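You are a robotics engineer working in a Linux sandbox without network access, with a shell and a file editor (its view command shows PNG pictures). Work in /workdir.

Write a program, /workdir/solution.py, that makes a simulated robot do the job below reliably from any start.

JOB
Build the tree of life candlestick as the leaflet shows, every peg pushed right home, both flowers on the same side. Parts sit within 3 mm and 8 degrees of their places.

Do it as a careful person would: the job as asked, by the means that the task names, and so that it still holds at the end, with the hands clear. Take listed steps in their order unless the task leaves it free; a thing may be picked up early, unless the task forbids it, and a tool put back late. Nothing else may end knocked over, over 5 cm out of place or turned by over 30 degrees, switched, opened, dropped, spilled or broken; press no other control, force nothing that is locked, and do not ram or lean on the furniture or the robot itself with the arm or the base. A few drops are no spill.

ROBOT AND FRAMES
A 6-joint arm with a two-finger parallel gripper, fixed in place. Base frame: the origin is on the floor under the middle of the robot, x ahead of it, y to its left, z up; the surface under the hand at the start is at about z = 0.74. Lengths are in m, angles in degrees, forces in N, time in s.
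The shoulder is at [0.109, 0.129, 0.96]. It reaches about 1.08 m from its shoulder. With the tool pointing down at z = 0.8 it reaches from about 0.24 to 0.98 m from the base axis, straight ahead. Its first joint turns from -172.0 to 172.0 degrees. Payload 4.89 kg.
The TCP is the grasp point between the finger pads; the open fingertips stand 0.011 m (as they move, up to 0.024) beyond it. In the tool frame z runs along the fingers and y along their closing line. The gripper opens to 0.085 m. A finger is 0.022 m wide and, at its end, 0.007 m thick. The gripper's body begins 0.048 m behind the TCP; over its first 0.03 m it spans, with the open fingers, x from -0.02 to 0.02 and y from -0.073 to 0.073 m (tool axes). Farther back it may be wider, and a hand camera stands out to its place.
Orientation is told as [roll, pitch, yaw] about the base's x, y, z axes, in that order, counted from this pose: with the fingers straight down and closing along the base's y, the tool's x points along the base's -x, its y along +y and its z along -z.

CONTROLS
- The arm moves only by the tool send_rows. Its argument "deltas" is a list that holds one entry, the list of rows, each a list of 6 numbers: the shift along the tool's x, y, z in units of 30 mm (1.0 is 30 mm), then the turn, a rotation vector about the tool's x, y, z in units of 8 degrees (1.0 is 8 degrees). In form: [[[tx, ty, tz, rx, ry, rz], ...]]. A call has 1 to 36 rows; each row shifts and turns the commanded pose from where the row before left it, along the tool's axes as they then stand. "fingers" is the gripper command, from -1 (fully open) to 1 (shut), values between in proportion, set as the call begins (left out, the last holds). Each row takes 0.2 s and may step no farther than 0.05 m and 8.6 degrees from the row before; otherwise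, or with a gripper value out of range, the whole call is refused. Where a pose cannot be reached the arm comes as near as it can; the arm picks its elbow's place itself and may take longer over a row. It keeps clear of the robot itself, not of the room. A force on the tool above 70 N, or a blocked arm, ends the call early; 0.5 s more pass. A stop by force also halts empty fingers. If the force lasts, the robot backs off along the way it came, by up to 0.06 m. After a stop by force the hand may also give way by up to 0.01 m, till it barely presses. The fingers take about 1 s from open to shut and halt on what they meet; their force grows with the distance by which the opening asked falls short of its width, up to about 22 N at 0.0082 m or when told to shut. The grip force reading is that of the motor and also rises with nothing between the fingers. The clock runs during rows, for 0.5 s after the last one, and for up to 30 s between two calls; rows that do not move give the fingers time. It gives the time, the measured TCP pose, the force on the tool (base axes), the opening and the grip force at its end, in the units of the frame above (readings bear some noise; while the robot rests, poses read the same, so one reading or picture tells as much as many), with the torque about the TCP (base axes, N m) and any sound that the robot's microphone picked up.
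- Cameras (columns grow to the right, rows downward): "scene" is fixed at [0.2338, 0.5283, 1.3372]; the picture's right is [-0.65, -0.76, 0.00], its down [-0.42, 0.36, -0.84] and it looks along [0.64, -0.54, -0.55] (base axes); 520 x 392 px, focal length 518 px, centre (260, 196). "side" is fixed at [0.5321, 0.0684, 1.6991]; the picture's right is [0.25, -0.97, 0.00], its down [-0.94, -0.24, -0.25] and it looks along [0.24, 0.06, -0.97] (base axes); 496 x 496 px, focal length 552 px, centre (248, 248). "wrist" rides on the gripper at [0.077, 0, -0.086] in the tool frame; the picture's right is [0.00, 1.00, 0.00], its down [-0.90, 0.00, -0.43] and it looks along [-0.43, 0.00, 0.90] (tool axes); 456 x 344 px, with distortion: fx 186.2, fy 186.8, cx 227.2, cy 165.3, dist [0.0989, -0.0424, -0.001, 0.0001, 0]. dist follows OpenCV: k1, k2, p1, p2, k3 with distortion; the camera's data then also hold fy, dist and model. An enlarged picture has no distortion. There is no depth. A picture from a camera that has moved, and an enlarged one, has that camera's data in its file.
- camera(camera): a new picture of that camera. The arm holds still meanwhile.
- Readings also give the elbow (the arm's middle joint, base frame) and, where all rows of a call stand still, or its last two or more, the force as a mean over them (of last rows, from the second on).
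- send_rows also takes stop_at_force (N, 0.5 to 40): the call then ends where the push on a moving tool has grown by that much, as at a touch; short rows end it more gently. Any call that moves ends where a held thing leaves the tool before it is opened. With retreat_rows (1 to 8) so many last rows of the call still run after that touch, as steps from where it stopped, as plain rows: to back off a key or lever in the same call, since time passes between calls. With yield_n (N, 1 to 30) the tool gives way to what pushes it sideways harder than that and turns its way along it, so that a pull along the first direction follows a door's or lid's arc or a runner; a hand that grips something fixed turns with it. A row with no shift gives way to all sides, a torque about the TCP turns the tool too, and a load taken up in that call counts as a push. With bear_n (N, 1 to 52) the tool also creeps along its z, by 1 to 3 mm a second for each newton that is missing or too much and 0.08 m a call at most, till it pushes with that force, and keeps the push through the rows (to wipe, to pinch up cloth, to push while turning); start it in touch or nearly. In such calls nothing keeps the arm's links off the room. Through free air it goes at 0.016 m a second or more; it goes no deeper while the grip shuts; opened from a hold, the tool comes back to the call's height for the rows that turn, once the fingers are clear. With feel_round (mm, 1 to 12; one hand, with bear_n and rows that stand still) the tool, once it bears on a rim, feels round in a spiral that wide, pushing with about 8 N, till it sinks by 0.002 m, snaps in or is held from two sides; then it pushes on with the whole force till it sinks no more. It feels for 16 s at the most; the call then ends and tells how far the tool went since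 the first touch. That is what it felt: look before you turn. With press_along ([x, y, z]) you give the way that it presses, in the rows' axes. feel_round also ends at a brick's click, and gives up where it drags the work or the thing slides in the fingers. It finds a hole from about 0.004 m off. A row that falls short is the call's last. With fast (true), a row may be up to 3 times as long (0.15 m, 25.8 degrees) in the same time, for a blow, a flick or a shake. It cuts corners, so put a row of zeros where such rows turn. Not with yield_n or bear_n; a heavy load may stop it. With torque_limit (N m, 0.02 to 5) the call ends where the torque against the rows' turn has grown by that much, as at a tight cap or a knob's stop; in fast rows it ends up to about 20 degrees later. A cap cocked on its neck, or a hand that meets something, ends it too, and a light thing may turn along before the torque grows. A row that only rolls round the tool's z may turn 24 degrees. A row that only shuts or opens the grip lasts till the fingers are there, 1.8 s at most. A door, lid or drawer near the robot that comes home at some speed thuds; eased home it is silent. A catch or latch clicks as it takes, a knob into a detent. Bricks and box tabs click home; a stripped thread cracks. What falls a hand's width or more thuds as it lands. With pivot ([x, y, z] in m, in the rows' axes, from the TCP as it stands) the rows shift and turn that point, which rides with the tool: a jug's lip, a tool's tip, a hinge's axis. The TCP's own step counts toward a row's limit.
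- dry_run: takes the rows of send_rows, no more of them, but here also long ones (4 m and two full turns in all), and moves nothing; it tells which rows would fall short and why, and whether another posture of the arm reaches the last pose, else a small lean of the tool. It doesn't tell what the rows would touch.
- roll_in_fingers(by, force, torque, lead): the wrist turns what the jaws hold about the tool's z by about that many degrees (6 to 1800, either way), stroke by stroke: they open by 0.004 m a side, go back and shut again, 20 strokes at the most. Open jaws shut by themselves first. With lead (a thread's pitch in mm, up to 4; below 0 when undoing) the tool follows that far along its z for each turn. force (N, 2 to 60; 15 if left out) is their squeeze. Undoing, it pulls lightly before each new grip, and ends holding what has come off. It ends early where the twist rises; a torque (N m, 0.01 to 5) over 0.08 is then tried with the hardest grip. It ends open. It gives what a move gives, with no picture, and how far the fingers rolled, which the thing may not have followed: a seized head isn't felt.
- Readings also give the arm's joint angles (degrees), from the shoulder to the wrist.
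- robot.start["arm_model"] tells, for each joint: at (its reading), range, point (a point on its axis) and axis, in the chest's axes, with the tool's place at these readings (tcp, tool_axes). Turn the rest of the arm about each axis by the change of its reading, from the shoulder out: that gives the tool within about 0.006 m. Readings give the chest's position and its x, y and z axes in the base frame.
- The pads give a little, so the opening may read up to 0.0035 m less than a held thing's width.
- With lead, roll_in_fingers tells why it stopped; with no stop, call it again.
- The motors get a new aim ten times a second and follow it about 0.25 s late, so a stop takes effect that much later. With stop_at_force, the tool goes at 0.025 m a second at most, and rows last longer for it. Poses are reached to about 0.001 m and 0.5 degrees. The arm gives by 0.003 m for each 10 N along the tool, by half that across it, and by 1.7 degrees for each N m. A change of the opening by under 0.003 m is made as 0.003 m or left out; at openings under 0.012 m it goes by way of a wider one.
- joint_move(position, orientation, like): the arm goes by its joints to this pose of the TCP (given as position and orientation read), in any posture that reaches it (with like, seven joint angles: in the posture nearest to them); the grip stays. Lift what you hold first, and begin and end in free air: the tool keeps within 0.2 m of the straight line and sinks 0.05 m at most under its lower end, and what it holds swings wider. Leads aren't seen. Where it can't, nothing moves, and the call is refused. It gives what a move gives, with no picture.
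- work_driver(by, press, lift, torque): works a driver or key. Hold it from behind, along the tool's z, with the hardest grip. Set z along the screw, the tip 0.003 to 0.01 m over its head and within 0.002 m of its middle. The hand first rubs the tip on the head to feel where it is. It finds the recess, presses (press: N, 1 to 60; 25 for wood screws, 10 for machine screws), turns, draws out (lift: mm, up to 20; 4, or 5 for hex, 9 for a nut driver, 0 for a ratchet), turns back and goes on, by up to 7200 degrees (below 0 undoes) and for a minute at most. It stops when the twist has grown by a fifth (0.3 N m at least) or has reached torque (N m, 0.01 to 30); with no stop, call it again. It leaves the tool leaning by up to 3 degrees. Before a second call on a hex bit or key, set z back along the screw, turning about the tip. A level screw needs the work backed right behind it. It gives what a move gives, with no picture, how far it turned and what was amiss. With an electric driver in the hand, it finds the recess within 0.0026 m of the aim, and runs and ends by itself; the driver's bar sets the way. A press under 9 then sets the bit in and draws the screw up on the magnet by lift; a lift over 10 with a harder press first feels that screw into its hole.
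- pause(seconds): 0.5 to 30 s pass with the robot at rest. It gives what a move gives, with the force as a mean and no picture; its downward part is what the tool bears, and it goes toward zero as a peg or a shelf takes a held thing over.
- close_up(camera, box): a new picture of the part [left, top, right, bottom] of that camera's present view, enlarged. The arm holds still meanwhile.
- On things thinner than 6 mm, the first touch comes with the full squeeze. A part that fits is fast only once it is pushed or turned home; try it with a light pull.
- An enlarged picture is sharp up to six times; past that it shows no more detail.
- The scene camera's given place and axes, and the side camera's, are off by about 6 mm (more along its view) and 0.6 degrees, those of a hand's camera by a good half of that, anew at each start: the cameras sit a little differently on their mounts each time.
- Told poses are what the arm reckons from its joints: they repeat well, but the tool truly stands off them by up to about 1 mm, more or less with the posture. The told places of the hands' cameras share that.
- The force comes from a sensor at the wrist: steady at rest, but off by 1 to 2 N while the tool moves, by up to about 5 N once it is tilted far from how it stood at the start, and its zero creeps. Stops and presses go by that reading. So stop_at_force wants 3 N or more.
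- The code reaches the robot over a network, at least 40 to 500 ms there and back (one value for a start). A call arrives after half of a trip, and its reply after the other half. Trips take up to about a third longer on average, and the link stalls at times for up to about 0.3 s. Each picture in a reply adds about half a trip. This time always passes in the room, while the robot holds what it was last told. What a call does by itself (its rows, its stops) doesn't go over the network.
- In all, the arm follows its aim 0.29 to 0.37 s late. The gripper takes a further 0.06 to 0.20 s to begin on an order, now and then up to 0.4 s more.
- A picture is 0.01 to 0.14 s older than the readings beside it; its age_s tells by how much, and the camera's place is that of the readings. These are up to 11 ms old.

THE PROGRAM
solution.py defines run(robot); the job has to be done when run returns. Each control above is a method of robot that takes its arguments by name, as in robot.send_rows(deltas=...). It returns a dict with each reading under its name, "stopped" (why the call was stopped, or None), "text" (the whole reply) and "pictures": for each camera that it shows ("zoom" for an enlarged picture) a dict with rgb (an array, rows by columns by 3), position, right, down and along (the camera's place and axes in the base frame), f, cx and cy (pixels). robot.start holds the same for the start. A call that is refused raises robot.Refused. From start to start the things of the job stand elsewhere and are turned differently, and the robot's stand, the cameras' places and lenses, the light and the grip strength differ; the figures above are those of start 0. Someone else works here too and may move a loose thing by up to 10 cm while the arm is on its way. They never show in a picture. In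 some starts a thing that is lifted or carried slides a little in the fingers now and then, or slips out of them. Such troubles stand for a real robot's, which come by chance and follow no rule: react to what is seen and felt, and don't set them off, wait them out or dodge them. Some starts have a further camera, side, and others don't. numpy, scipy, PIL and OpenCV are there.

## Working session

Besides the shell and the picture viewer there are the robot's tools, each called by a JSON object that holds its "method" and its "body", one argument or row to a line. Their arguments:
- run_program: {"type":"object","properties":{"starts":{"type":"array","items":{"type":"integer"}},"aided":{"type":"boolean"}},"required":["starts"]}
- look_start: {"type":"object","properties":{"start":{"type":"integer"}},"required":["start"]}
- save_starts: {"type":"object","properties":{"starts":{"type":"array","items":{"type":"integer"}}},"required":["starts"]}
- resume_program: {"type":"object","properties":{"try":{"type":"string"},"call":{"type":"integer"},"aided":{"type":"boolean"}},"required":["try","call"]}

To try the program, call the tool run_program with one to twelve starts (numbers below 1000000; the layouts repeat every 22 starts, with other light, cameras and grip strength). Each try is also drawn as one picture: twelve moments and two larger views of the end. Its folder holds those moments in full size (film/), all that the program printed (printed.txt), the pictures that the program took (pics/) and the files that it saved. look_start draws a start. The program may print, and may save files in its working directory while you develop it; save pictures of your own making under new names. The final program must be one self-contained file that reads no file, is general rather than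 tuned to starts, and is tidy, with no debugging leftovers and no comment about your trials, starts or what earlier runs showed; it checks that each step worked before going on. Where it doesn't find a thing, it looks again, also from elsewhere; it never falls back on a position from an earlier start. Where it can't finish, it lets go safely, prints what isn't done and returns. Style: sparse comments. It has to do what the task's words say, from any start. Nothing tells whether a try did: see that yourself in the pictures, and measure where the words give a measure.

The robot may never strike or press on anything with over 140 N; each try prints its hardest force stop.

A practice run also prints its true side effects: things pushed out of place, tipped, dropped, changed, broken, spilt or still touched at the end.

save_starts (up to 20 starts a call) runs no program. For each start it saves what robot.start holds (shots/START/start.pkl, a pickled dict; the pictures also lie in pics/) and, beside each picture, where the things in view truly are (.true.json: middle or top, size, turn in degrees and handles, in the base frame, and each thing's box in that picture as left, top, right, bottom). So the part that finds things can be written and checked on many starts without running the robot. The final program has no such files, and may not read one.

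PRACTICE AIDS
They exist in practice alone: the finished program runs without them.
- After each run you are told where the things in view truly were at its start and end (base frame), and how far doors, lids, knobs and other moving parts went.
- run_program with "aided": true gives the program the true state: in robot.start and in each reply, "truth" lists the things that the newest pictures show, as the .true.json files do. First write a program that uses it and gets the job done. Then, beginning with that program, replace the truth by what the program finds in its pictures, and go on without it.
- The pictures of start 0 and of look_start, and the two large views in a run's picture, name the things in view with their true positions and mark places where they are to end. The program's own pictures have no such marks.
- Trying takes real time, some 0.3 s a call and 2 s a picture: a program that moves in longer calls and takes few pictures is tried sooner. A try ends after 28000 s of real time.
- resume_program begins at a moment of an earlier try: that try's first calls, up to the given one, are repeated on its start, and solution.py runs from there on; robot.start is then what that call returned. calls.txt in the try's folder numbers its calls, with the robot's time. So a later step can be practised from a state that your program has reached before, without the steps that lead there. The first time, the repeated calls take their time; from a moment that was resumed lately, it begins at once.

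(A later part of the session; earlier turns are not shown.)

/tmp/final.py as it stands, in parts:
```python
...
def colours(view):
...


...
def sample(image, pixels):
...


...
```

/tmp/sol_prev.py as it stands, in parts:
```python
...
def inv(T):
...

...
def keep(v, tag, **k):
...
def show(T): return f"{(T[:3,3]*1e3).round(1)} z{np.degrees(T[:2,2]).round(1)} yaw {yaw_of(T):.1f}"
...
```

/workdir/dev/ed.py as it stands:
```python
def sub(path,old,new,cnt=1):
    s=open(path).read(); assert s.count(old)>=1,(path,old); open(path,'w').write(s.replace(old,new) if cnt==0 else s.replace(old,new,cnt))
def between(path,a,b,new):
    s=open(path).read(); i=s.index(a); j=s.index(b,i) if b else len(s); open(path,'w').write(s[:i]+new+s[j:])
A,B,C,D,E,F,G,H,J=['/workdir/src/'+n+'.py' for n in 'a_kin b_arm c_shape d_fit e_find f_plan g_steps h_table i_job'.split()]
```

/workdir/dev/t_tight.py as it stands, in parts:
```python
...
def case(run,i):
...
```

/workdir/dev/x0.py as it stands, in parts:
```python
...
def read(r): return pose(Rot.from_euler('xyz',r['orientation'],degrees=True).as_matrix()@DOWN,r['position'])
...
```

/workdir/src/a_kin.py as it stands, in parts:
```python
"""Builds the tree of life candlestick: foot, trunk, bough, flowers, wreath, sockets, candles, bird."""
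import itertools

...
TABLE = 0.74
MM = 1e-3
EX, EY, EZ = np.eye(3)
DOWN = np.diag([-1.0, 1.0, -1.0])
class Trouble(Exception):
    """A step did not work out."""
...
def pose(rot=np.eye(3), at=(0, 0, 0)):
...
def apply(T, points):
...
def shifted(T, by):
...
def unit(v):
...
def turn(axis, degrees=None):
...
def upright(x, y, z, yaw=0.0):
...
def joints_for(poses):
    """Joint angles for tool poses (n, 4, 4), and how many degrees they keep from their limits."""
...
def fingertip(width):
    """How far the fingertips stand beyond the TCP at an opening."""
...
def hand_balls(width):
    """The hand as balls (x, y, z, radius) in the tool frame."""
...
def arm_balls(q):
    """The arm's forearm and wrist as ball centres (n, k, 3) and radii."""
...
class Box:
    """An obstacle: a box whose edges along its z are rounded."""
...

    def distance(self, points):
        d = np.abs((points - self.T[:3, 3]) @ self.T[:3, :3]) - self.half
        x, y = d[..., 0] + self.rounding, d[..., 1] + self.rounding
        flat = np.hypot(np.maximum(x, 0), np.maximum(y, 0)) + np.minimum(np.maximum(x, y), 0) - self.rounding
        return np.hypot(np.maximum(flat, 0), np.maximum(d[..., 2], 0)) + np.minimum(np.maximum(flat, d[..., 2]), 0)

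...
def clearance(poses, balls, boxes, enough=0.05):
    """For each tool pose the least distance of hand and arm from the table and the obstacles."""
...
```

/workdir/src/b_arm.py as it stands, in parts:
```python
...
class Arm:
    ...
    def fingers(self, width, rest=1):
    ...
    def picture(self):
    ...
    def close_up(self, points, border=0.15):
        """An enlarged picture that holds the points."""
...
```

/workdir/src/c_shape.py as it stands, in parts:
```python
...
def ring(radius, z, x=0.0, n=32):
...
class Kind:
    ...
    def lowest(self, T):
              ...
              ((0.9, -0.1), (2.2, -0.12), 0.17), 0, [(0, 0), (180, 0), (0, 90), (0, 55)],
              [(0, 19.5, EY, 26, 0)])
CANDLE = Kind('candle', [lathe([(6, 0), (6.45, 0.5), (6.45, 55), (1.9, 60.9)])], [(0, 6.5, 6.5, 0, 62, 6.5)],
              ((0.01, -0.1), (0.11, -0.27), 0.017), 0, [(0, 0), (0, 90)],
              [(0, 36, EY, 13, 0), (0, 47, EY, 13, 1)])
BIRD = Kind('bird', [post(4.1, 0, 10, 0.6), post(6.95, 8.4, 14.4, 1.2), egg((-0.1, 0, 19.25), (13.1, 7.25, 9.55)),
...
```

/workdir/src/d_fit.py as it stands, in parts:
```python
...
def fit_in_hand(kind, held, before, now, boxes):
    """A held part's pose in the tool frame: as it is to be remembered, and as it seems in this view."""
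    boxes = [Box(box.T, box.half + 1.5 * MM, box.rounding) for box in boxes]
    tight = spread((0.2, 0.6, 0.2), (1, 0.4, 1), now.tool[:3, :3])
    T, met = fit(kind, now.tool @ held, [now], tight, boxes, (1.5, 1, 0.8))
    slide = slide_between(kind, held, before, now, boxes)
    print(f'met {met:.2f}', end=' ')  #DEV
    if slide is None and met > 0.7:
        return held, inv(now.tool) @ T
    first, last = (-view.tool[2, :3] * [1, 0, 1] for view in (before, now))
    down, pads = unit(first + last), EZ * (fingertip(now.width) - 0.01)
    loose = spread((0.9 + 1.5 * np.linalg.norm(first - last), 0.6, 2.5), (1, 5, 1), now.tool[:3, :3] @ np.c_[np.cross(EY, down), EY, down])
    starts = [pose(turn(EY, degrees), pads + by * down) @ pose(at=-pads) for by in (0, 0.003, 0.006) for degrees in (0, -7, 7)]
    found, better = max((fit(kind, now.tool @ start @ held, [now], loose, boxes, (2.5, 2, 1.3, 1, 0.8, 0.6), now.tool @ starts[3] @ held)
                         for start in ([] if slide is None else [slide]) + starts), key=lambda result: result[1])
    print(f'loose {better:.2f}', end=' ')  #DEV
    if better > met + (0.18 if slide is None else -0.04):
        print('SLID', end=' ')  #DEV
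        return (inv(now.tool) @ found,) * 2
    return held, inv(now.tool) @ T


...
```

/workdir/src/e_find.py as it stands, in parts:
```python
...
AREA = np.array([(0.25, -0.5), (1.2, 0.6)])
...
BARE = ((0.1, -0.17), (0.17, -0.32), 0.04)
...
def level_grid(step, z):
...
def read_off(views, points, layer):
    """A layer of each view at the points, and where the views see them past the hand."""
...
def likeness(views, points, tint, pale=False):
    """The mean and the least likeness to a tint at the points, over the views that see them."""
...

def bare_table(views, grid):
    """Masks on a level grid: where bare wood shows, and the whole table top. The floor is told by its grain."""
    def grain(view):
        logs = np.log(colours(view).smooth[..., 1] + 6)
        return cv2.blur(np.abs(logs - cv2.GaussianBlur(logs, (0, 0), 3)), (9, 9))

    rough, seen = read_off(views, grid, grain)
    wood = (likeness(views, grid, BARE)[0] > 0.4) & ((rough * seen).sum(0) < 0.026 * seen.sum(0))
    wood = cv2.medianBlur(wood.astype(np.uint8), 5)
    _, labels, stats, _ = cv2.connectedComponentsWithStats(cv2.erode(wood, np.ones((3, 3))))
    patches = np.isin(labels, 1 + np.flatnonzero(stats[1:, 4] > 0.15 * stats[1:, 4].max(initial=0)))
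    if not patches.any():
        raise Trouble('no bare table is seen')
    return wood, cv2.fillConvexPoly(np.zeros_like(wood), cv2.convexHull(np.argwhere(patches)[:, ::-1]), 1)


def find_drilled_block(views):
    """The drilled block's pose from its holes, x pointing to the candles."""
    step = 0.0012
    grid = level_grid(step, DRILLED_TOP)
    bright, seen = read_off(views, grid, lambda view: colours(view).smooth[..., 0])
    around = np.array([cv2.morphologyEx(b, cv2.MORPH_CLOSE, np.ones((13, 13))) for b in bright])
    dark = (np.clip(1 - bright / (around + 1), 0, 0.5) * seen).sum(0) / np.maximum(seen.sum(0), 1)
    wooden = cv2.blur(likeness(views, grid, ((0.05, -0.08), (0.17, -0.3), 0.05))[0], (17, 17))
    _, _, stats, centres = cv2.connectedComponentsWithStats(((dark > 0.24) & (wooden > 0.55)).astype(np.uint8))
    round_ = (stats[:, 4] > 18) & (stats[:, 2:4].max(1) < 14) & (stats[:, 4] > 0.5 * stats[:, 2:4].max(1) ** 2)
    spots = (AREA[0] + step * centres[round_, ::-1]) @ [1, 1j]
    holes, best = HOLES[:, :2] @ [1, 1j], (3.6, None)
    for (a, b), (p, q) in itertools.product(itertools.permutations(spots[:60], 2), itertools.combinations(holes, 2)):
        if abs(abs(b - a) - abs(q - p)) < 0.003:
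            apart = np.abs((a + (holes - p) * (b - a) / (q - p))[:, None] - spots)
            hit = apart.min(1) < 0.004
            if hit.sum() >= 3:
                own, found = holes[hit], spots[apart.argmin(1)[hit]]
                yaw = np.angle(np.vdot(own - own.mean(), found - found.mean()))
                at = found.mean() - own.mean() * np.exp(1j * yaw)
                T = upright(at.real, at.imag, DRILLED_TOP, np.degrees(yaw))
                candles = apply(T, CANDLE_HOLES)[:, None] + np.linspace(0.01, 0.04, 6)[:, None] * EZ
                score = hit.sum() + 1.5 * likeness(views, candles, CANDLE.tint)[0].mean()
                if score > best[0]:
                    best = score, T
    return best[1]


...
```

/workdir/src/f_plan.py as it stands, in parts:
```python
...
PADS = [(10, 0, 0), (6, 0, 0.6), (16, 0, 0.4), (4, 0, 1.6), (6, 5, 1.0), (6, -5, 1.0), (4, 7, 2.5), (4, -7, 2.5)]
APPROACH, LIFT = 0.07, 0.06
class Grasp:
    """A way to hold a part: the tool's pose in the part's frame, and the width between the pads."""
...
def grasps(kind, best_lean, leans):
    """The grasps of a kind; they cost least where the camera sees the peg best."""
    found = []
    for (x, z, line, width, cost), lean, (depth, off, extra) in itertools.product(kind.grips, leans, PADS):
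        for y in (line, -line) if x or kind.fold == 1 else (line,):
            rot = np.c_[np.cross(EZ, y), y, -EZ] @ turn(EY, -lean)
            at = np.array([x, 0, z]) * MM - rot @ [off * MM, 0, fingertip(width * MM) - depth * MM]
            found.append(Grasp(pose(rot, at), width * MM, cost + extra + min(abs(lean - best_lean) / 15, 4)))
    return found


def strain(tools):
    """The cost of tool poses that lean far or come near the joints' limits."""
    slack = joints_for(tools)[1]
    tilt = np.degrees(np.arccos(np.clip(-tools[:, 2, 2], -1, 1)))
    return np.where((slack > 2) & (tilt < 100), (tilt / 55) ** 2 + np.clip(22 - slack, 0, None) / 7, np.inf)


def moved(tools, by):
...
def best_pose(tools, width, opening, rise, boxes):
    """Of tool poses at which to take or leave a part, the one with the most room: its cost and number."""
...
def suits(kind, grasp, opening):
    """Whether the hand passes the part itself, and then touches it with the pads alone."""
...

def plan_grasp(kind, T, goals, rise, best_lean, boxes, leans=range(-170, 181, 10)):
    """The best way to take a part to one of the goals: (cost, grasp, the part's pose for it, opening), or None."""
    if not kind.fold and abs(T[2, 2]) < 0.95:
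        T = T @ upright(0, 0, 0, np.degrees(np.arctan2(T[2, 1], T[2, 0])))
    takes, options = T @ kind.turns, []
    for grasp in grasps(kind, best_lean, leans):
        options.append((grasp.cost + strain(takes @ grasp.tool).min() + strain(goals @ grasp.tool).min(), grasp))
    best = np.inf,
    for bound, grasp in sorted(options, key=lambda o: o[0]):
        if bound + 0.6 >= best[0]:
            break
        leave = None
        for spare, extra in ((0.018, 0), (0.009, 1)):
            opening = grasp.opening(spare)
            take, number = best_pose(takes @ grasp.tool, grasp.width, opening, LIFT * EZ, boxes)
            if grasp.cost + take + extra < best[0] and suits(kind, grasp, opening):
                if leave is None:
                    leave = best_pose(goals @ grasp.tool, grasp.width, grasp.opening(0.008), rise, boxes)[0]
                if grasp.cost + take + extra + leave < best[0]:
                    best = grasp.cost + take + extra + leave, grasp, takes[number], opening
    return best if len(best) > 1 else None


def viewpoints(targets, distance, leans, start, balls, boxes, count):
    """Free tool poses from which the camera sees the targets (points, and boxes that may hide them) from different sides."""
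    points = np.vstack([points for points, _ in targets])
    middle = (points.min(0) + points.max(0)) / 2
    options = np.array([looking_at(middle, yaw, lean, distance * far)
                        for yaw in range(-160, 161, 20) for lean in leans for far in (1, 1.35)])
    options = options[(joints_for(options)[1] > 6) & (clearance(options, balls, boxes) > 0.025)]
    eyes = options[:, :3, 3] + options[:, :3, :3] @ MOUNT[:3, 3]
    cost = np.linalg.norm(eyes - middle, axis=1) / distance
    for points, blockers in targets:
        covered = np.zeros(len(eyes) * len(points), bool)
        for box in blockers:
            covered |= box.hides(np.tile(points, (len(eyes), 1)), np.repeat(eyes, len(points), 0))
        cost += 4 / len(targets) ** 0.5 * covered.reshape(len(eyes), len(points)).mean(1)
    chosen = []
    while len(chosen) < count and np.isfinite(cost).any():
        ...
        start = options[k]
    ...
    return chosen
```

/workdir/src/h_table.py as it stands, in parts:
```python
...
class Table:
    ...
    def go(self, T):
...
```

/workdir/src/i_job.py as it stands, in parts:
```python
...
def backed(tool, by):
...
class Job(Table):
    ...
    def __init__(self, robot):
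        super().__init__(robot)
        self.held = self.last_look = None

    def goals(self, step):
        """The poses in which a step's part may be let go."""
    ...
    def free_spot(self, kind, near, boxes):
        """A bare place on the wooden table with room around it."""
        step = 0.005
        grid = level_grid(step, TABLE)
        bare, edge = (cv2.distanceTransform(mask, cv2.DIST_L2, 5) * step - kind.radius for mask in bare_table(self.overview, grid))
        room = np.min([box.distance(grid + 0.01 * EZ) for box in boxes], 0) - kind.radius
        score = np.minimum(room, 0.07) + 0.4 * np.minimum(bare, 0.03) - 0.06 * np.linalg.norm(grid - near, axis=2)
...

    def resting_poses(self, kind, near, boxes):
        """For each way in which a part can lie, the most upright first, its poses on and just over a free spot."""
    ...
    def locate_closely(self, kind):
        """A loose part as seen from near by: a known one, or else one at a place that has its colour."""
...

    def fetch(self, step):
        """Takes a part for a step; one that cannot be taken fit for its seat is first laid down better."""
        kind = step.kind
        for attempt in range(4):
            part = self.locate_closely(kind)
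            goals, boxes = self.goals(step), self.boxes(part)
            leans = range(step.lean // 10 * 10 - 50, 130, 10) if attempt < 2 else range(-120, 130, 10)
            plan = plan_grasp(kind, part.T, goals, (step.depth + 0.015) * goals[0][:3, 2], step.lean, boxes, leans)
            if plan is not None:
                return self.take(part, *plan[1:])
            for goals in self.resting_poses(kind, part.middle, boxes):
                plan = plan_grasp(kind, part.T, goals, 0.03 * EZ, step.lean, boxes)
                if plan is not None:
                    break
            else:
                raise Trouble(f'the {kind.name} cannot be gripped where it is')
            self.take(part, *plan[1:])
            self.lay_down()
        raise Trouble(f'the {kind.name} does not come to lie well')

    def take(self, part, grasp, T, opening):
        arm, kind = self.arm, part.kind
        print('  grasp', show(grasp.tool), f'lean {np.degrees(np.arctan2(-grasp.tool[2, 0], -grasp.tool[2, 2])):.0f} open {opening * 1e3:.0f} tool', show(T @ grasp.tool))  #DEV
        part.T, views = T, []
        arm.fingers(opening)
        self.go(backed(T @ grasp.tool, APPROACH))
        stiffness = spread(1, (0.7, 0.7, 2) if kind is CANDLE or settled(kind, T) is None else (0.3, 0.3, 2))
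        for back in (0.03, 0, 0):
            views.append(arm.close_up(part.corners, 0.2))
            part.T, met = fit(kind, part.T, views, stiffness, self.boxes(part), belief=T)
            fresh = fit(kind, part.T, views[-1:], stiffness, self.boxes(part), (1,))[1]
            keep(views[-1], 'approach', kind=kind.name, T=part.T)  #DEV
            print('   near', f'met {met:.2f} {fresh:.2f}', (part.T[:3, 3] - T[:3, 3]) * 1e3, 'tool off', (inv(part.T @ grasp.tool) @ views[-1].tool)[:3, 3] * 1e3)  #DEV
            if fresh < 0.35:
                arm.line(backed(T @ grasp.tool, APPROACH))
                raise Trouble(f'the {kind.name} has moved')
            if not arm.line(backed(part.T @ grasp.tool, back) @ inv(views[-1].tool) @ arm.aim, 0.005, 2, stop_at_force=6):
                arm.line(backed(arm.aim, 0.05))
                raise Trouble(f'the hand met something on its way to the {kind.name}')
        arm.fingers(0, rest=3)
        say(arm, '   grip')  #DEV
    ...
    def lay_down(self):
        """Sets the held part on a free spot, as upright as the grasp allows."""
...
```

```bash
cd /workdir && cp -r src /tmp/src_before_push && cat > /tmp/p.py <<'E'
exec(open('/workdir/dev/ed.py').read())
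sub(A,'import itertools','import functools\nimport itertools')
sub(C,'[(0, 19.5, EY, 26, 0)])','[(0, 19.5, EY, 26, 0), (0, 13.4, EZ, 27, 6)])')
sub(C,'[(0, 36, EY, 13, 0), (0, 47, EY, 13, 1)])','[(0, 36, EY, 13, 0), (0, 47, EY, 13, 1), (0, 32, EZ, 64, 9)])')
between(F,'''    found = []
    for (x, z, line''','''def strain(''','''    found = []
    for (x, z, line, width, cost), (depth, off, extra) in itertools.product(kind.grips, PADS):
        down = -EX if line is EZ else -EZ
        for y, lean in itertools.product((line, -line) if x or kind.fold == 1 else (line,), (0,) if line is EZ else leans):
            rot = np.c_[np.cross(y, down), y, down] @ turn(EY, -lean)
            at = np.array([x, 0, z]) * MM - rot @ [off * MM, 0, fingertip(width * MM) - depth * MM]
            found.append(Grasp(pose(rot, at), width * MM, cost + extra + min(abs(lean - best_lean) / 15, 4)))
    return found


''')
between(F,'def plan_grasp(','def viewpoints(','''def plan_grasp(kind, T, wishes, rise, best_lean, boxes, leans=range(-170, 181, 10)):
    """The best way to take a part to a goal of the first set that allows it: (grasp, the part's pose for it, opening), or None."""
    if not kind.fold and abs(T[2, 2]) < 0.95:
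        T = T @ upright(0, 0, 0, np.degrees(np.arctan2(T[2, 1], T[2, 0])))
    takes = T @ kind.turns
    options = [(grasp.cost + strain(takes @ grasp.tool).min(), grasp) for grasp in grasps(kind, best_lean, leans)]

    @functools.lru_cache(None)
    def taking(grasp):
        found = [(np.inf, 0, 0)]
        for spare, extra in ((0.018, 0), (0.009, 1)):
            cost, number = best_pose(takes @ grasp.tool, grasp.width, grasp.opening(spare), LIFT * EZ, boxes)
            if np.isfinite(cost) and suits(kind, grasp, grasp.opening(spare)):
                found.append((grasp.cost + cost + extra, number, grasp.opening(spare)))
        return min(found)

    for goals in wishes:
        least, best = np.inf, None
        for bound, grasp in sorted(((cost + strain(goals @ grasp.tool).min(), grasp) for cost, grasp in options), key=lambda o: o[0]):
            if bound + 0.6 >= least:
                break
            cost, number, opening = taking(grasp)
            if cost < least:
                cost += best_pose(goals @ grasp.tool, grasp.width, grasp.opening(0.008), rise, boxes)[0]
            if cost < least:
                least, best = cost, (grasp, takes[number], opening)
        if best is not None:
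            return best
    return None


def roomier(kind, T, boxes, inland):
    """Level shifts that give a part more room and lead away from the table's edge, the best first."""
    body, middle, found = kind.balls(T), apply(T, kind.middle), []
    for way in ring(1, 0, n=24)[:, :3]:
        shifts = np.arange(0, 0.13, 0.01)[:, None] * way
        room = np.min([(box.distance(body[:, :3] + shifts[:, None]) - body[:, 3]).min(1) for box in boxes], 0)
        above = np.min([box.distance(middle + 0.09 * EZ + shifts) for box in boxes], 0)
        worth = np.minimum(room, 0.025) + 0.5 * np.minimum(above, 0.07) - 0.1 * shifts @ way
        worth -= worth[0] + np.clip(0.04 - inland(middle + shifts + 0.06 * way), 0, None)
        worth[np.minimum.accumulate(room) < min(room[0], 0.002) - 0.001] = -1
        found.append((worth.max(), shifts[worth.argmax()]))
    return [shift for worth, shift in sorted(found, key=lambda f: -f[0]) if worth > 0.003]


def plan_push(kind, T, shift, boxes):
    """A tool pose from which the shut fingers can push a part by a shift, or None."""
    hand, way, own = hand_balls(0), unit(shift), kind.boxes(T)
    low, high = kind.lowest(T), -kind.lowest(pose(DOWN) @ T)
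    backs = np.arange(0.002, kind.radius + 0.02, 0.002)[:, None] * way
    tools, cost = [], []
    for yaw, lean, share in itertools.product(range(-160, 161, 20), range(-30, 61, 15), (0.25, 0.5, 0.75)):
        rot = turn(EZ, yaw) @ turn(EY, -lean) @ DOWN
        balls = hand[:, :3] @ rot.T - hand[:, 3:] * EZ
        tip = balls[balls[:, 2] < balls[:, 2].min() + MM].mean(0)
        tool = pose(rot, np.r_[apply(T, kind.middle)[:2], low + share * (high - low)] - tip)
        starts = moved(np.tile(tool, (len(backs), 1, 1)), -backs)
        clear = np.minimum(clearance(starts, hand, own), clearance(moved(starts, 0.012 * EZ), hand, own)) > 1.5 * MM
        if clear.any():
            tools.append(starts[clear.argmax()])
            cost.append(3 * share + 3 * max(0, -rot[:, 2] @ way))
    tools = np.array(tools).reshape(-1, 4, 4)
    path = [moved(tools, share * shift + up * EZ) for share in np.linspace(0, 1, 7) for up in (0, 0.015, 0.03)]
    room = np.min([clearance(stage, hand, boxes, 0.02) for stage in path], 0)
    cost = cost + strain(path[0]) + strain(path[-1]) + np.where(room > MM, 9 * MM / (np.abs(room) + MM), np.inf)
    return tools[cost.argmin()] if np.isfinite(cost.min()) else None


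''')
between(E,'def bare_table(','def find_drilled_block','''class Top:
    """The table top on a grid: how far each cell lies within bare wood, and within the edge. The floor is told by its grain."""
    step = 0.005

    def __init__(self, views):
        def grain(view):
            logs = np.log(colours(view).smooth[..., 1] + 6)
            return cv2.blur(np.abs(logs - cv2.GaussianBlur(logs, (0, 0), 3)), (9, 9))

        self.grid = level_grid(self.step, TABLE)
        rough, seen = read_off(views, self.grid, grain)
        wood = (likeness(views, self.grid, BARE)[0] > 0.4) & ((rough * seen).sum(0) < 0.026 * seen.sum(0))
        wood = cv2.medianBlur(wood.astype(np.uint8), 5)
        _, labels, stats, _ = cv2.connectedComponentsWithStats(cv2.erode(wood, np.ones((3, 3))))
        patches = np.isin(labels, 1 + np.flatnonzero(stats[1:, 4] > 0.15 * stats[1:, 4].max()))
        whole = cv2.fillConvexPoly(np.zeros_like(wood), cv2.convexHull(np.argwhere(patches)[:, ::-1]), 1)
        self.bare, self.edge = (cv2.distanceTransform(mask, cv2.DIST_L2, 5) * self.step for mask in (wood, whole))

    def inland(self, points):
        return sample(self.edge, (points[..., 1::-1] - AREA[0, ::-1]) / self.step)


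''')
between(J,'''        step = 0.005
        grid = level_grid''','''        room = np.min([box''','''        top = Top(self.overview)
        grid, bare, edge = top.grid, top.bare - kind.radius, top.edge - kind.radius
''')
between(J,'''    def fetch(self''','''    def take(self''','''    def fetch(self, step):
        """Takes a part for a step; one that cannot be taken fit for its seat is first made to lie better."""
        for attempt in range(5):
            part, goals = self.locate_closely(step.kind), self.goals(step)
            leans = range(step.lean // 10 * 10 - 50, 130, 10) if attempt < 2 else range(-120, 130, 10)
            plan = plan_grasp(step.kind, part.T, [goals], (step.depth + 0.015) * goals[0][:3, 2], step.lean, self.boxes(part), leans)
            if plan is not None:
                return self.take(part, *plan)
            self.rearrange(part, step.lean)
        raise Trouble(f'the {step.kind.name} does not come to lie well')

    def rearrange(self, part, lean):
        """Lays a part on a free spot, at need with the fingers close by what it lies against; else pushes it into the open."""
        built = [box for other in self.tree.values() for box in other.kind.boxes(other.T)]
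        others = self.boxes(part, *self.tree.values())
        for margin in (0, -3 * MM):
            boxes = built + [box.grown(margin) for box in others]
            plan = plan_grasp(part.kind, part.T, self.resting_poses(part.kind, part.middle, boxes), 0.03 * EZ, lean, boxes)
            if plan is not None:
                self.take(part, *plan)
                return self.lay_down()
        shifts = roomier(part.kind, part.T, built + others, Top(self.overview).inland)
        for shift in shifts[self.surveys % 3:] + shifts[:self.surveys % 3]:
            tool = plan_push(part.kind, part.T, shift, built + others)
            if tool is not None:
                return self.push(part, tool, shift)
        raise Trouble(f'the {part.kind.name} cannot be gripped where it is')

    def push(self, part, tool, shift):
        arm = self.arm
        print('  push', show(tool), shift * 1e3)  #DEV
        arm.fingers(0, rest=3)
        self.go(shifted(tool, 0.03 * EZ))
        if arm.line(tool @ inv(arm.picture().tool) @ arm.aim, 0.004, 1, stop_at_force=4):
            keep(arm.close_up(part.corners, 0.5), 'push', kind=part.kind.name, T=part.T)  #DEV
            arm.line(shifted(arm.aim, shift), 0.002, 1, stop_at_force=4)
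            part.T = shifted(part.T, (arm.at - tool)[:3, 3] * [1, 1, 0])
            keep(arm.close_up(part.corners, 0.5), 'push', kind=part.kind.name, T=part.T)  #DEV
            arm.line(shifted(arm.aim, -0.004 * unit(shift)))
        arm.line(shifted(arm.aim, 0.03 * EZ), 0.006)

''')
sub(A,'''    def distance(self, points):''','''    def grown(self, by):
        return Box(self.T, self.half + by, max(self.rounding + by, 0) * (self.rounding > 0))

    def distance(self, points):''')
sub(D,'boxes = [Box(box.T, box.half + 1.5 * MM, box.rounding) for box in boxes]','boxes = [box.grown(1.5 * MM) for box in boxes]')
E
python3 /tmp/p.py; cat > dev/t_tight2.py <<'E'
__name__='x'
exec(open('/workdir/dev/t_tight.py').read())
for run,i in (('028_start66',210),('028_start71',120),('028_start82',243)):
    t,part=case(run,i); t.surveys=0
    t.take=lambda part,g,T,op: print('  take',g.width,show(g.tool),show(T@g.tool),op)
    t.lay_down=lambda:0
    t.push=lambda part,tool,shift: print('  push',show(tool),shift)
    t0=time.time()
    try: t.rearrange(part,20)
    except Trouble as e: print(e)
    print(run,time.time()-t0)
    t0=time.time(); sh=roomier(part.kind,part.T,t.boxes(part),Top(t.overview).inland)
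    for s in sh[:5]:
        tool=plan_push(part.kind,part.T,s,t.boxes(part)); print('    ',s*1e3,tool is not None and show(tool))
    print(len(sh),time.time()-t0)
E
python3 dev/t_tight2.py
```

```text
  push [925.9  26.6 785.2] z[-2.6 14.6] yaw -80.0 [-0.04  0.    0.  ]
028_start66 11.571579456329346
     [-40.   0.   0.] [925.9  26.6 785.2] z[-2.6 14.6] yaw -80.0
     [-48.2963  12.941    0.    ] [924.1  19.9 785.2] z[ 2.6 14.6] yaw -100.0
     [-48.2963 -12.941    0.    ] [921.9  31.3 785.2] z[11.4  9.5] yaw 40.0
     [-69.282 -40.      0.   ] [917.2  36.2 785.2] z[ 7.4 12.8] yaw 60.0
     [-69.282  40.      0.   ] [922.2  12.6 785.2] z[-2.6 14.6] yaw 100.0
9 10.967764139175415
the flower cannot be gripped where it is
028_start71 30.188892364501953
     [ 77.7817 -77.7817   0.    ] False
     [ 28.4701 106.2518   0.    ] False
     [ -31.0583 -115.9111    0.    ] False
     [  60.    -103.923    0.   ] False
     [  -0. -120.    0.] False
7 10.680458545684814
the candle cannot be gripped where it is
028_start82 31.44704294204712
     [-25.9808 -15.       0.    ] False
     [-21.2132 -21.2132   0.    ] False
     [-15.     -25.9808   0.    ] False
     [-40.   0.   0.] False
     [-10.3528 -38.637    0.    ] False
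10 6.352035999298096
```

```bash
cd /workdir && cat > dev/t_tight3.py <<'E'
__name__='x'
exec(open('/workdir/dev/t_tight.py').read())
for run,i in (('028_start66',210),('028_start82',243)):
    t,part=case(run,i); kind=part.kind; boxes=t.boxes(part); T=part.T
    T = T @ upright(0, 0, 0, np.degrees(np.arctan2(T[2, 1], T[2, 0])))
    takes=T@kind.turns
    print(run,show(T), apply(inv(t.leaflet),T[:3,3]), apply(inv(t.drilled),T[:3,3]))
    for g in grasps(kind,20,[]):
        op=g.opening(.009); tools=takes@g.tool
        ok=np.isfinite(strain(tools)); tools=tools[ok]
        R=np.array([clearance(moved(tools,-b*tools[:,:3,2]),hand_balls(op),boxes,.03) for b in (0,.02,.045,.07)]+[clearance(moved(tools,LIFT*EZ),hand_balls(op),boxes,.03),clearance(tools,hand_balls(g.width),boxes,.03)])
        k=R.min(0).argmax()
        print('  ',(R[:,k]*1e3).round(1),suits(kind,g,op),suits(kind,g,g.opening(.018)),show(g.tool),show(tools[k]))
E
python3 dev/t_tight3.py
```

```text
028_start66 [889.8  13.3 753.8] z[36.7 43.9] yaw 50.2 [-0.3493 -0.1303  0.0138] [-0.0232  0.0621 -0.0042]
   [-1.7  0.4  4.5  9.1 -2.5 -1.5] True True [14.   0.  13.4] z[-57.3   0. ] yaw -90.0 [901.6  21.8 766.6] z[-13.2   7.4] yaw 139.4
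   [-1.4  1.3  5.2  9.8 -1.  -0.7] True True [18.   0.  13.4] z[-57.3   0. ] yaw -90.0 [902.5  21.3 770.5] z[-13.2   7.4] yaw 139.4
   [-4.9 -1.5  3.5  8.  -4.1 -5.5] True True [ 8.   0.  13.4] z[-57.3   0. ] yaw -90.0 [900.2  22.6 760.8] z[-13.2   7.4] yaw 139.4
   [-1.2  1.2  5.6 10.1 -0.8 -1.2] True True [20.   0.  13.4] z[-57.3   0. ] yaw -90.0 [903.   21.  772.4] z[-13.2   7.4] yaw 139.4
   [-5.5  4.7  9.3 13.8  1.7 -5.3] True True [18.   5.  13.4] z[-57.3   0. ] yaw -90.0 [906.2  18.2 769.2] z[-13.2   7.4] yaw 139.4
   [-6.3 -3.2  1.2  6.  -2.5 -4.5] True True [18.  -5.  13.4] z[-57.3   0. ] yaw -90.0 [898.8  24.4 771.8] z[-13.2   7.4] yaw 139.4
   [-6.4  6.2 11.3 15.9  3.2 -6.9] True True [20.   7.  13.4] z[-57.3   0. ] yaw -90.0 [908.1  16.6 770.6] z[-13.2   7.4] yaw 139.4
   [-5.6 -4.8 -6.8 -0.2 -4.8 -5. ] True True [20.  -7.  13.4] z[-57.3   0. ] yaw -90.0 [886.5  34.4 766.9] z[ 20.4 -20.3] yaw 141.8
028_start82 [821.6 293.9 745.4] z[ 39.9 -41.1] yaw -45.8 [-0.0072 -0.008   0.0054] [ 0.2291  0.2109 -0.0126]
   [-5.7 -0.3 20.3 30.  23.8 -8.1] True True [ 8.1  0.  32. ] z[-57.3   0. ] yaw -90.0 [842.5 269.3 752.5] z[ 9.8 11.2] yaw 43.8
   [-4.2  3.3 23.8 30.  26.7 -4.2] True True [12.1  0.  32. ] z[-57.3   0. ] yaw -90.0 [841.8 268.6 756.4] z[ 9.8 11.2] yaw 43.8
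   [-11.5  -5.5  15.3  30.   18.6 -13.9] True True [ 2.1  0.  32. ] z[-57.3   0. ] yaw -90.0 [843.5 270.5 746.8] z[ 9.8 11.2] yaw 43.8
   [-7.7 -6.1 -1.9 -6.6 25.8 -4.3] True True [14.1  0.  32. ] z[-57.3   0. ] yaw -90.0 [839.  265.8 756.9] z[19.8 20.8] yaw 43.5
   [-4.   4.9 26.7 30.  30.  -5.5] True True [12.1  5.  32. ] z[-57.3   0. ] yaw -90.0 [838.3 265.2 755.1] z[ 9.8 11.2] yaw 43.8
   [-4.9 -4.   2.1 -2.  26.  -7.1] True True [12.1 -5.  32. ] z[-57.3   0. ] yaw -90.0 [842.8 269.5 757.7] z[19.8 20.8] yaw 43.5
   [-5.7 -4.8 -7.4 -5.3 19.3 -7.8] True True [14.1  7.  32. ] z[-57.3   0. ] yaw -90.0 [834.6 261.6 753.4] z[19.8 20.8] yaw 43.5
   [-4.2 -1.4  3.9  0.2 26.7 -6.3] True True [14.1 -7.  32. ] z[-57.3   0. ] yaw -90.0 [843.4 270.  760.4] z[19.8 20.8] yaw 43.5
```

```bash
cd /workdir && cat > /tmp/p.py <<'E'
exec(open('/workdir/dev/ed.py').read())
sub(F,'''        down = -EX if line is EZ else -EZ
        for y, lean in itertools.product((line, -line) if x or kind.fold == 1 else (line,), (0,) if line is EZ else leans):
''','''        endwise = line is EZ
        down, both_ways = -EX if endwise else -EZ, endwise or x or kind.fold == 1
        for y, lean in itertools.product((line, -line) if both_ways else (line,), (0,) if endwise else leans):
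''')
E
python3 /tmp/p.py; sed -i 's/for s in sh\[:5\]/for s in sh[:0]/' dev/t_tight2.py; python3 dev/t_tight2.py
```

```text
  push [925.9  26.6 785.2] z[-2.6 14.6] yaw -80.0 [-0.04  0.    0.  ]
028_start66 11.408320188522339
9 0.09851908683776855
the flower cannot be gripped where it is
028_start71 29.9915452003479
7 0.12247443199157715
the candle cannot be gripped where it is
028_start82 30.027009963989258
10 0.10255146026611328
```

```bash
cd /workdir && cat > dev/t_tight3.py <<'E'
__name__='x'
exec(open('/workdir/dev/t_tight.py').read())
def worst(tool,balls,boxes):
    arm,rad=arm_balls(joints_for(tool[None])[0]); P=np.vstack([apply(tool,balls[:,:3]),arm[0]]); R=np.r_[balls[:,3],rad+.01]
    D=np.array([b.distance(P)-R for b in boxes]+[P[:,2]-R-TABLE]); b,k=np.unravel_index(D.argmin(),D.shape)
    return f'{D.min()*1e3:.1f} box {b if b<len(boxes) else "table"} '+(str((boxes[b].half*1e3).round()) if b<len(boxes) else '')+f' ball {(balls[k]*1e3).round() if k<len(balls) else ("arm",k-len(balls))}'
if 1:
  for run,i in (('028_start82',243),):
    t,part=case(run,i); kind=part.kind; boxes=t.boxes(part); T=part.T
    T = T @ upright(0, 0, 0, np.degrees(np.arctan2(T[2, 1], T[2, 0])))
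    for g in grasps(kind,20,[])[6:]:
        tool=T@g.tool
        print(show(g.tool),show(tool),strain(tool[None]),'\n   ',worst(tool,hand_balls(g.width),boxes),'|',worst(tool,hand_balls(.073),boxes),'|',worst(backed(tool,.07),hand_balls(.073),boxes))
E
python3 dev/t_tight3.py
```

```text
[14.1  0.  32. ] z[-57.3   0. ] yaw -90.0 [844.1 270.7 758.8] z[-0.9  0.9] yaw 44.2 [0.0005] 
    -30.0 box 2 [218. 158.  33.] ball [ 83.   0. -99.  23.] | -30.0 box 2 [218. 158.  33.] ball [ 83.   0. -99.  23.] | 6.0 box 2 [218. 158.  33.] ball [ 83.   0. -99.  23.]
[14.1  0.  32. ] z[-57.3   0. ] yaw 90.0 [844.1 270.7 758.8] z[-0.9  0.9] yaw -135.8 [0.0005] 
    -19.1 box 28 [8. 8. 8.] ball ('arm', np.int64(3)) | -19.1 box 28 [8. 8. 8.] ball ('arm', np.int64(3)) | 31.7 box 2 [218. 158.  33.] ball [ -9. -38.  14.   2.]
[12.1  5.  32. ] z[-57.3   0. ] yaw -90.0 [840.5 267.3 756.8] z[-0.9  0.9] yaw 44.2 [0.0005] 
    -26.7 box 2 [218. 158.  33.] ball [ 83.   0. -99.  23.] | -26.7 box 2 [218. 158.  33.] ball [ 83.   0. -99.  23.] | 9.3 box 2 [218. 158.  33.] ball [ 83.   0. -99.  23.]
[12.1 -5.  32. ] z[-57.3   0. ] yaw 90.0 [847.6 274.2 756.8] z[-0.9  0.9] yaw -135.8 [0.0005] 
    -21.1 box 28 [8. 8. 8.] ball ('arm', np.int64(3)) | -21.1 box 28 [8. 8. 8.] ball ('arm', np.int64(3)) | 26.4 box 2 [218. 158.  33.] ball [ -9. -38.  14.   2.]
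[12.1 -5.  32. ] z[-57.3   0. ] yaw -90.0 [847.6 274.2 756.8] z[-0.9  0.9] yaw 44.2 [0.0005] 
    -35.3 box 2 [218. 158.  33.] ball [ 83.   0. -99.  23.] | -35.3 box 2 [218. 158.  33.] ball [ 83.   0. -99.  23.] | 0.7 box 2 [218. 158.  33.] ball [ 83.   0. -99.  23.]
[12.1  5.  32. ] z[-57.3   0. ] yaw 90.0 [840.5 267.3 756.8] z[-0.9  0.9] yaw -135.8 [0.0005] 
    -21.2 box 28 [8. 8. 8.] ball ('arm', np.int64(3)) | -21.2 box 28 [8. 8. 8.] ball ('arm', np.int64(3)) | 35.0 box 2 [218. 158.  33.] ball [ -9. -38.  14.   2.]
[14.1  7.  32. ] z[-57.3   0. ] yaw -90.0 [839.1 265.8 758.8] z[-0.9  0.9] yaw 44.2 [0.0005] 
    -24.0 box 2 [218. 158.  33.] ball [ 83.   0. -99.  23.] | -24.0 box 2 [218. 158.  33.] ball [ 83.   0. -99.  23.] | 12.0 box 2 [218. 158.  33.] ball [ 83.   0. -99.  23.]
[14.1 -7.  32. ] z[-57.3   0. ] yaw 90.0 [849.1 275.6 758.8] z[-0.9  0.9] yaw -135.8 [0.0005] 
    -19.1 box 28 [8. 8. 8.] ball ('arm', np.int64(3)) | -19.1 box 28 [8. 8. 8.] ball ('arm', np.int64(3)) | 25.7 box 2 [218. 158.  33.] ball [ -9. -38.  14.   2.]
[14.1 -7.  32. ] z[-57.3   0. ] yaw -90.0 [849.1 275.6 758.8] z[-0.9  0.9] yaw 44.2 [0.0005] 
    -36.0 box 2 [218. 158.  33.] ball [ 83.   0. -99.  23.] | -36.0 box 2 [218. 158.  33.] ball [ 83.   0. -99.  23.] | 0.0 box 2 [218. 158.  33.] ball [ 83.   0. -99.  23.]
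[14.1  7.  32. ] z[-57.3   0. ] yaw 90.0 [839.1 265.8 758.8] z[-0.9  0.9] yaw -135.8 [0.0005] 
    -19.2 box 28 [8. 8. 8.] ball ('arm', np.int64(3)) | -19.2 box 28 [8. 8. 8.] ball ('arm', np.int64(3)) | 37.7 box 2 [218. 158.  33.] ball [ -9. -38.  14.   2.]
```

```bash
cd /workdir && cat > /tmp/p.py <<'E'
exec(open('/workdir/dev/ed.py').read())
between(F,'def roomier(','def viewpoints(','''def behind(kind, T, way):
    """Tool poses in which the shut fingertips stand just behind a part that is to be pushed that way, and their costs."""
    hand, own = hand_balls(0), kind.boxes(T)
    low, high = kind.lowest(T), -kind.lowest(pose(DOWN) @ T)
    backs = np.arange(0.002, kind.radius + 0.02, 0.002)[:, None] * way
    tools, costs = [], []
    for yaw, lean, share in itertools.product(range(-160, 161, 20), range(-30, 76, 15), (0.25, 0.5, 0.75)):
        rot = turn(EZ, yaw) @ turn(EY, -lean) @ DOWN
        bottoms = hand[:, :3] @ rot.T - hand[:, 3:] * EZ
        tip = bottoms[bottoms[:, 2] < bottoms[:, 2].min() + MM].mean(0)
        tool = pose(rot, np.r_[apply(T, kind.middle)[:2], low + share * (high - low)] - tip)
        starts = moved(np.tile(tool, (len(backs), 1, 1)), -backs)
        clear = np.minimum(clearance(starts, hand, own), clearance(moved(starts, 0.012 * EZ), hand, own)) > 1.5 * MM
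        if clear.any():
            tools.append(starts[clear.argmax()])
            costs.append(3 * share + 3 * max(0, -rot[:, 2] @ way))
    return np.array(tools), np.array(costs)


def plan_pushes(kind, T, boxes, inland):
    """Pushes that give a part more room and keep it from the table's edge, the best first, as (tool pose, shift)."""
    body, middle, hand, found = kind.balls(T), apply(T, kind.middle), hand_balls(0), []
    for way in ring(1, 0, n=24)[:, :3]:
        shifts = np.arange(0, 0.13, 0.01)[:, None] * way
        room = np.min([(box.distance(body[:, :3] + shifts[:, None]) - body[:, 3]).min(1) for box in boxes], 0)
        above = np.min([box.distance(middle + 0.14 * EZ + shifts) for box in boxes], 0)
        costs = 600 * np.clip(0.04 - inland(middle + shifts + 0.06 * way), 0, None)
        costs += 15 * shifts @ way - 400 * np.minimum(room, 0.025) - 80 * np.minimum(above, 0.15)
        free = np.minimum.accumulate(room) > min(room[0], 0.002) - 0.001
        if free[2]:
            tools, effort = behind(kind, T, way)
            gaps = np.array([np.min([clearance(moved(tools, shift + up * EZ), hand, boxes, 0.02) for up in (0, 0.015, 0.03)], 0)
                             for shift in shifts[free]])
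            gaps = np.minimum.accumulate(gaps)
            total = np.maximum.accumulate([strain(moved(tools, shift)) for shift in shifts[free]]) + effort + costs[free, None]
            total = np.where(gaps > MM, total + 9 * MM / (np.abs(gaps) + MM), np.inf)[2:]
            length, number = np.unravel_index(total.argmin(), total.shape)
            found.append((total.min(), tools[number], shifts[2 + length]))
    return [push for cost, *push in sorted(found, key=lambda f: f[0]) if np.isfinite(cost)]


''')
between(J,'''        shifts = roomier(''','''    def push(self''','''        pushes = plan_pushes(part.kind, part.T, built + others, Top(self.overview).inland)
        if not pushes:
            raise Trouble(f'the {part.kind.name} cannot be gripped where it is')
        self.push(part, *pushes[self.pushes % min(3, len(pushes))])

''')
sub(J,'''        arm = self.arm
        print('  push',''','''        arm = self.arm
        self.pushes += 1
        print('  push',''')
sub(J,'''        self.held = self.last_look = None
''','''        self.held = self.last_look = None
        self.pushes = 0
''')
E
python3 /tmp/p.py; cat > dev/t_tight2.py <<'E'
__name__='x'
exec(open('/workdir/dev/t_tight.py').read())
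for run,i in (('028_start66',210),('028_start71',120),('028_start82',243)):
    t,part=case(run,i)
    t0=time.time(); P=plan_pushes(part.kind,part.T,t.boxes(part),Top(t.overview).inland)
    print(run,len(P),time.time()-t0)
    for tool,s in P[:4]: print('    ',s*1e3,show(tool))
E
python3 dev/t_tight2.py
```

```text
028_start66 12 34.44960427284241
     [-103.923  -60.       0.   ] [918.   35.6 785.2] z[11.4  9.5] yaw 40.0
     [-84.8528 -84.8528   0.    ] [914.8  39.7 785.2] z[11.4  9.5] yaw 40.0
     [-115.9111  -31.0583    0.    ] [921.9  31.3 785.2] z[11.4  9.5] yaw 40.0
     [-110.    0.    0.] [925.9  26.6 785.2] z[-2.6 14.6] yaw -80.0
028_start71 2 25.866355657577515
     [ -5.1764 -19.3185   0.    ] [700.3 198.7 783.5] z[  7.  -39.9] yaw 100.0
     [-10.     -17.3205   0.    ] [704.6 199.  783.5] z[  7.  -39.9] yaw 100.0
028_start82 0 24.604718446731567
```

```bash
cd /workdir && cat > /tmp/p.py <<'E'
exec(open('/workdir/dev/ed.py').read())
between(F,'def behind(','def viewpoints(','''def behind(kind, T, way):
    """Tool poses in which the shut fingertips stand just behind a part that is to be pushed that way, and their costs."""
    hand, middle = hand_balls(0), apply(T, kind.middle)
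    low, high = kind.lowest(T), -kind.lowest(pose(DOWN) @ T)
    backs = np.arange(0.002, kind.radius + 0.02, 0.002)[:, None] * way
    tools, costs = [], []
    for yaw, lean in itertools.product(range(-160, 161, 20), range(-30, 76, 15)):
        rot = turn(EZ, yaw) @ turn(EY, -lean) @ DOWN
        bottoms = hand[:, :3] @ rot.T - hand[:, 3:] * EZ
        tip = bottoms[bottoms[:, 2] < bottoms[:, 2].min() + MM].mean(0)
        near = hand[bottoms[:, 2] < tip[2] + high - low]
        for share, aside in itertools.product((0.25, 0.5, 0.75), (0, -0.008, 0.008)):
            tool = pose(rot, np.r_[middle[:2], low + share * (high - low)] + aside * np.cross(EZ, way) - tip)
            points = apply(tool, near[:, :3]) - backs[:, None] + np.array([0, 0.006, 0.012])[:, None, None, None] * EZ
            gaps = np.min([box.distance(points) - near[:, 3] for box in kind.boxes(T)], (0, 1, 3))
            if gaps[0] < -MM and gaps.max() > 1.5 * MM:
                tools.append(shifted(tool, -backs[np.argmax(gaps > 1.5 * MM)]))
                costs.append(3 * share + 3 * max(0, -rot[:, 2] @ way) + 300 * abs(aside))
    return np.array(tools), np.array(costs)


def plan_pushes(kind, T, boxes, inland):
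    """Pushes that give a part more room and keep it from the table's edge, the best first, as (tool pose, shift)."""
    body, middle, hand, found = kind.balls(T), apply(T, kind.middle), hand_balls(0), []
    for way in ring(1, 0, n=24)[:, :3]:
        shifts = np.arange(0, 0.13, 0.01)[:, None] * way
        room = np.min([(box.distance(body[:, :3] + shifts[:, None]) - body[:, 3]).min(1) for box in boxes], 0)
        above = np.min([box.distance(middle + 0.14 * EZ + shifts) for box in boxes], 0)
        costs = 600 * np.clip(0.04 - inland(middle + shifts + 0.06 * way), 0, None)
        costs += 35 * shifts @ way - 400 * np.minimum(room, 0.025) - 80 * np.minimum(above, 0.15)
        free = np.minimum.accumulate(room) > min(room[0], 0.002) - 0.002
        if not free[2]:
            continue
        (tools, effort), options = behind(kind, T, way), []
        worst = np.zeros(len(tools))
        for shift, cost in zip(shifts[free], costs):
            gaps = np.min([clearance(moved(tools, shift + up * EZ), hand, boxes, 0.02) for up in (0, 0.015, 0.03)], 0)
            worst = np.maximum(worst, strain(moved(tools, shift)) + np.where(gaps > MM, 9 * MM / (np.abs(gaps) + MM), np.inf))
            tools, effort, worst = (values[np.isfinite(worst)] for values in (tools, effort, worst))
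            if not len(tools):
                break
            if shift @ way > 0.015:
                options.append((cost + np.min(effort + worst), tools[np.argmin(effort + worst)], shift))
        found += sorted(options, key=lambda o: o[0])[:1]
    return [push for _, *push in sorted(found, key=lambda f: f[0])]


''')
sub(J,"plan_pushes(part.kind, part.T, built + others, Top","plan_pushes(part.kind, part.T, boxes, Top")
E
python3 /tmp/p.py; sed -i 's/t.boxes(part),Top/[b.grown(-.002) for b in t.boxes(part)],Top/' dev/t_tight2.py; python3 dev/t_tight2.py
```

```text
028_start66 13 24.402106285095215
     [-77.9423 -45.       0.    ] [918.   35.6 785.2] z[11.4  9.5] yaw 40.0
     [-106.2518  -28.4701    0.    ] [926.   33.8 785.2] z[ 2.6 14.6] yaw -100.0
     [-84.8528 -84.8528   0.    ] [914.8  39.7 785.2] z[11.4  9.5] yaw 40.0
     [-110.    0.    0.] [925.9  26.6 785.2] z[-2.6 14.6] yaw -80.0
028_start71 9 12.549985647201538
     [  0. 120.   0.] [704.6 173.2 783.5] z[  7.  -39.9] yaw 100.0
     [  7.7646 -28.9778   0.    ] [699.2 206.6 769.7] z[  7.  -39.9] yaw 100.0
     [ 28.4701 106.2518   0.    ] [701.8 173.4 783.5] z[  7.  -39.9] yaw 100.0
     [ -0. -30.   0.] [704.6 205.2 769.7] z[  7.  -39.9] yaw 100.0
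028_start82 3 7.136565685272217
     [-14.1421  14.1421   0.    ] [872.8 231.8 770.6] z[-7.4 12.8] yaw 120.0
     [ 55.     -95.2628   0.    ] [820.9 294.2 774.1] z[-14.3  24.8] yaw -60.0
     [ 14.1421 -14.1421   0.    ] [810.4 302.5 774.1] z[26.9 -9.8] yaw -20.0
```

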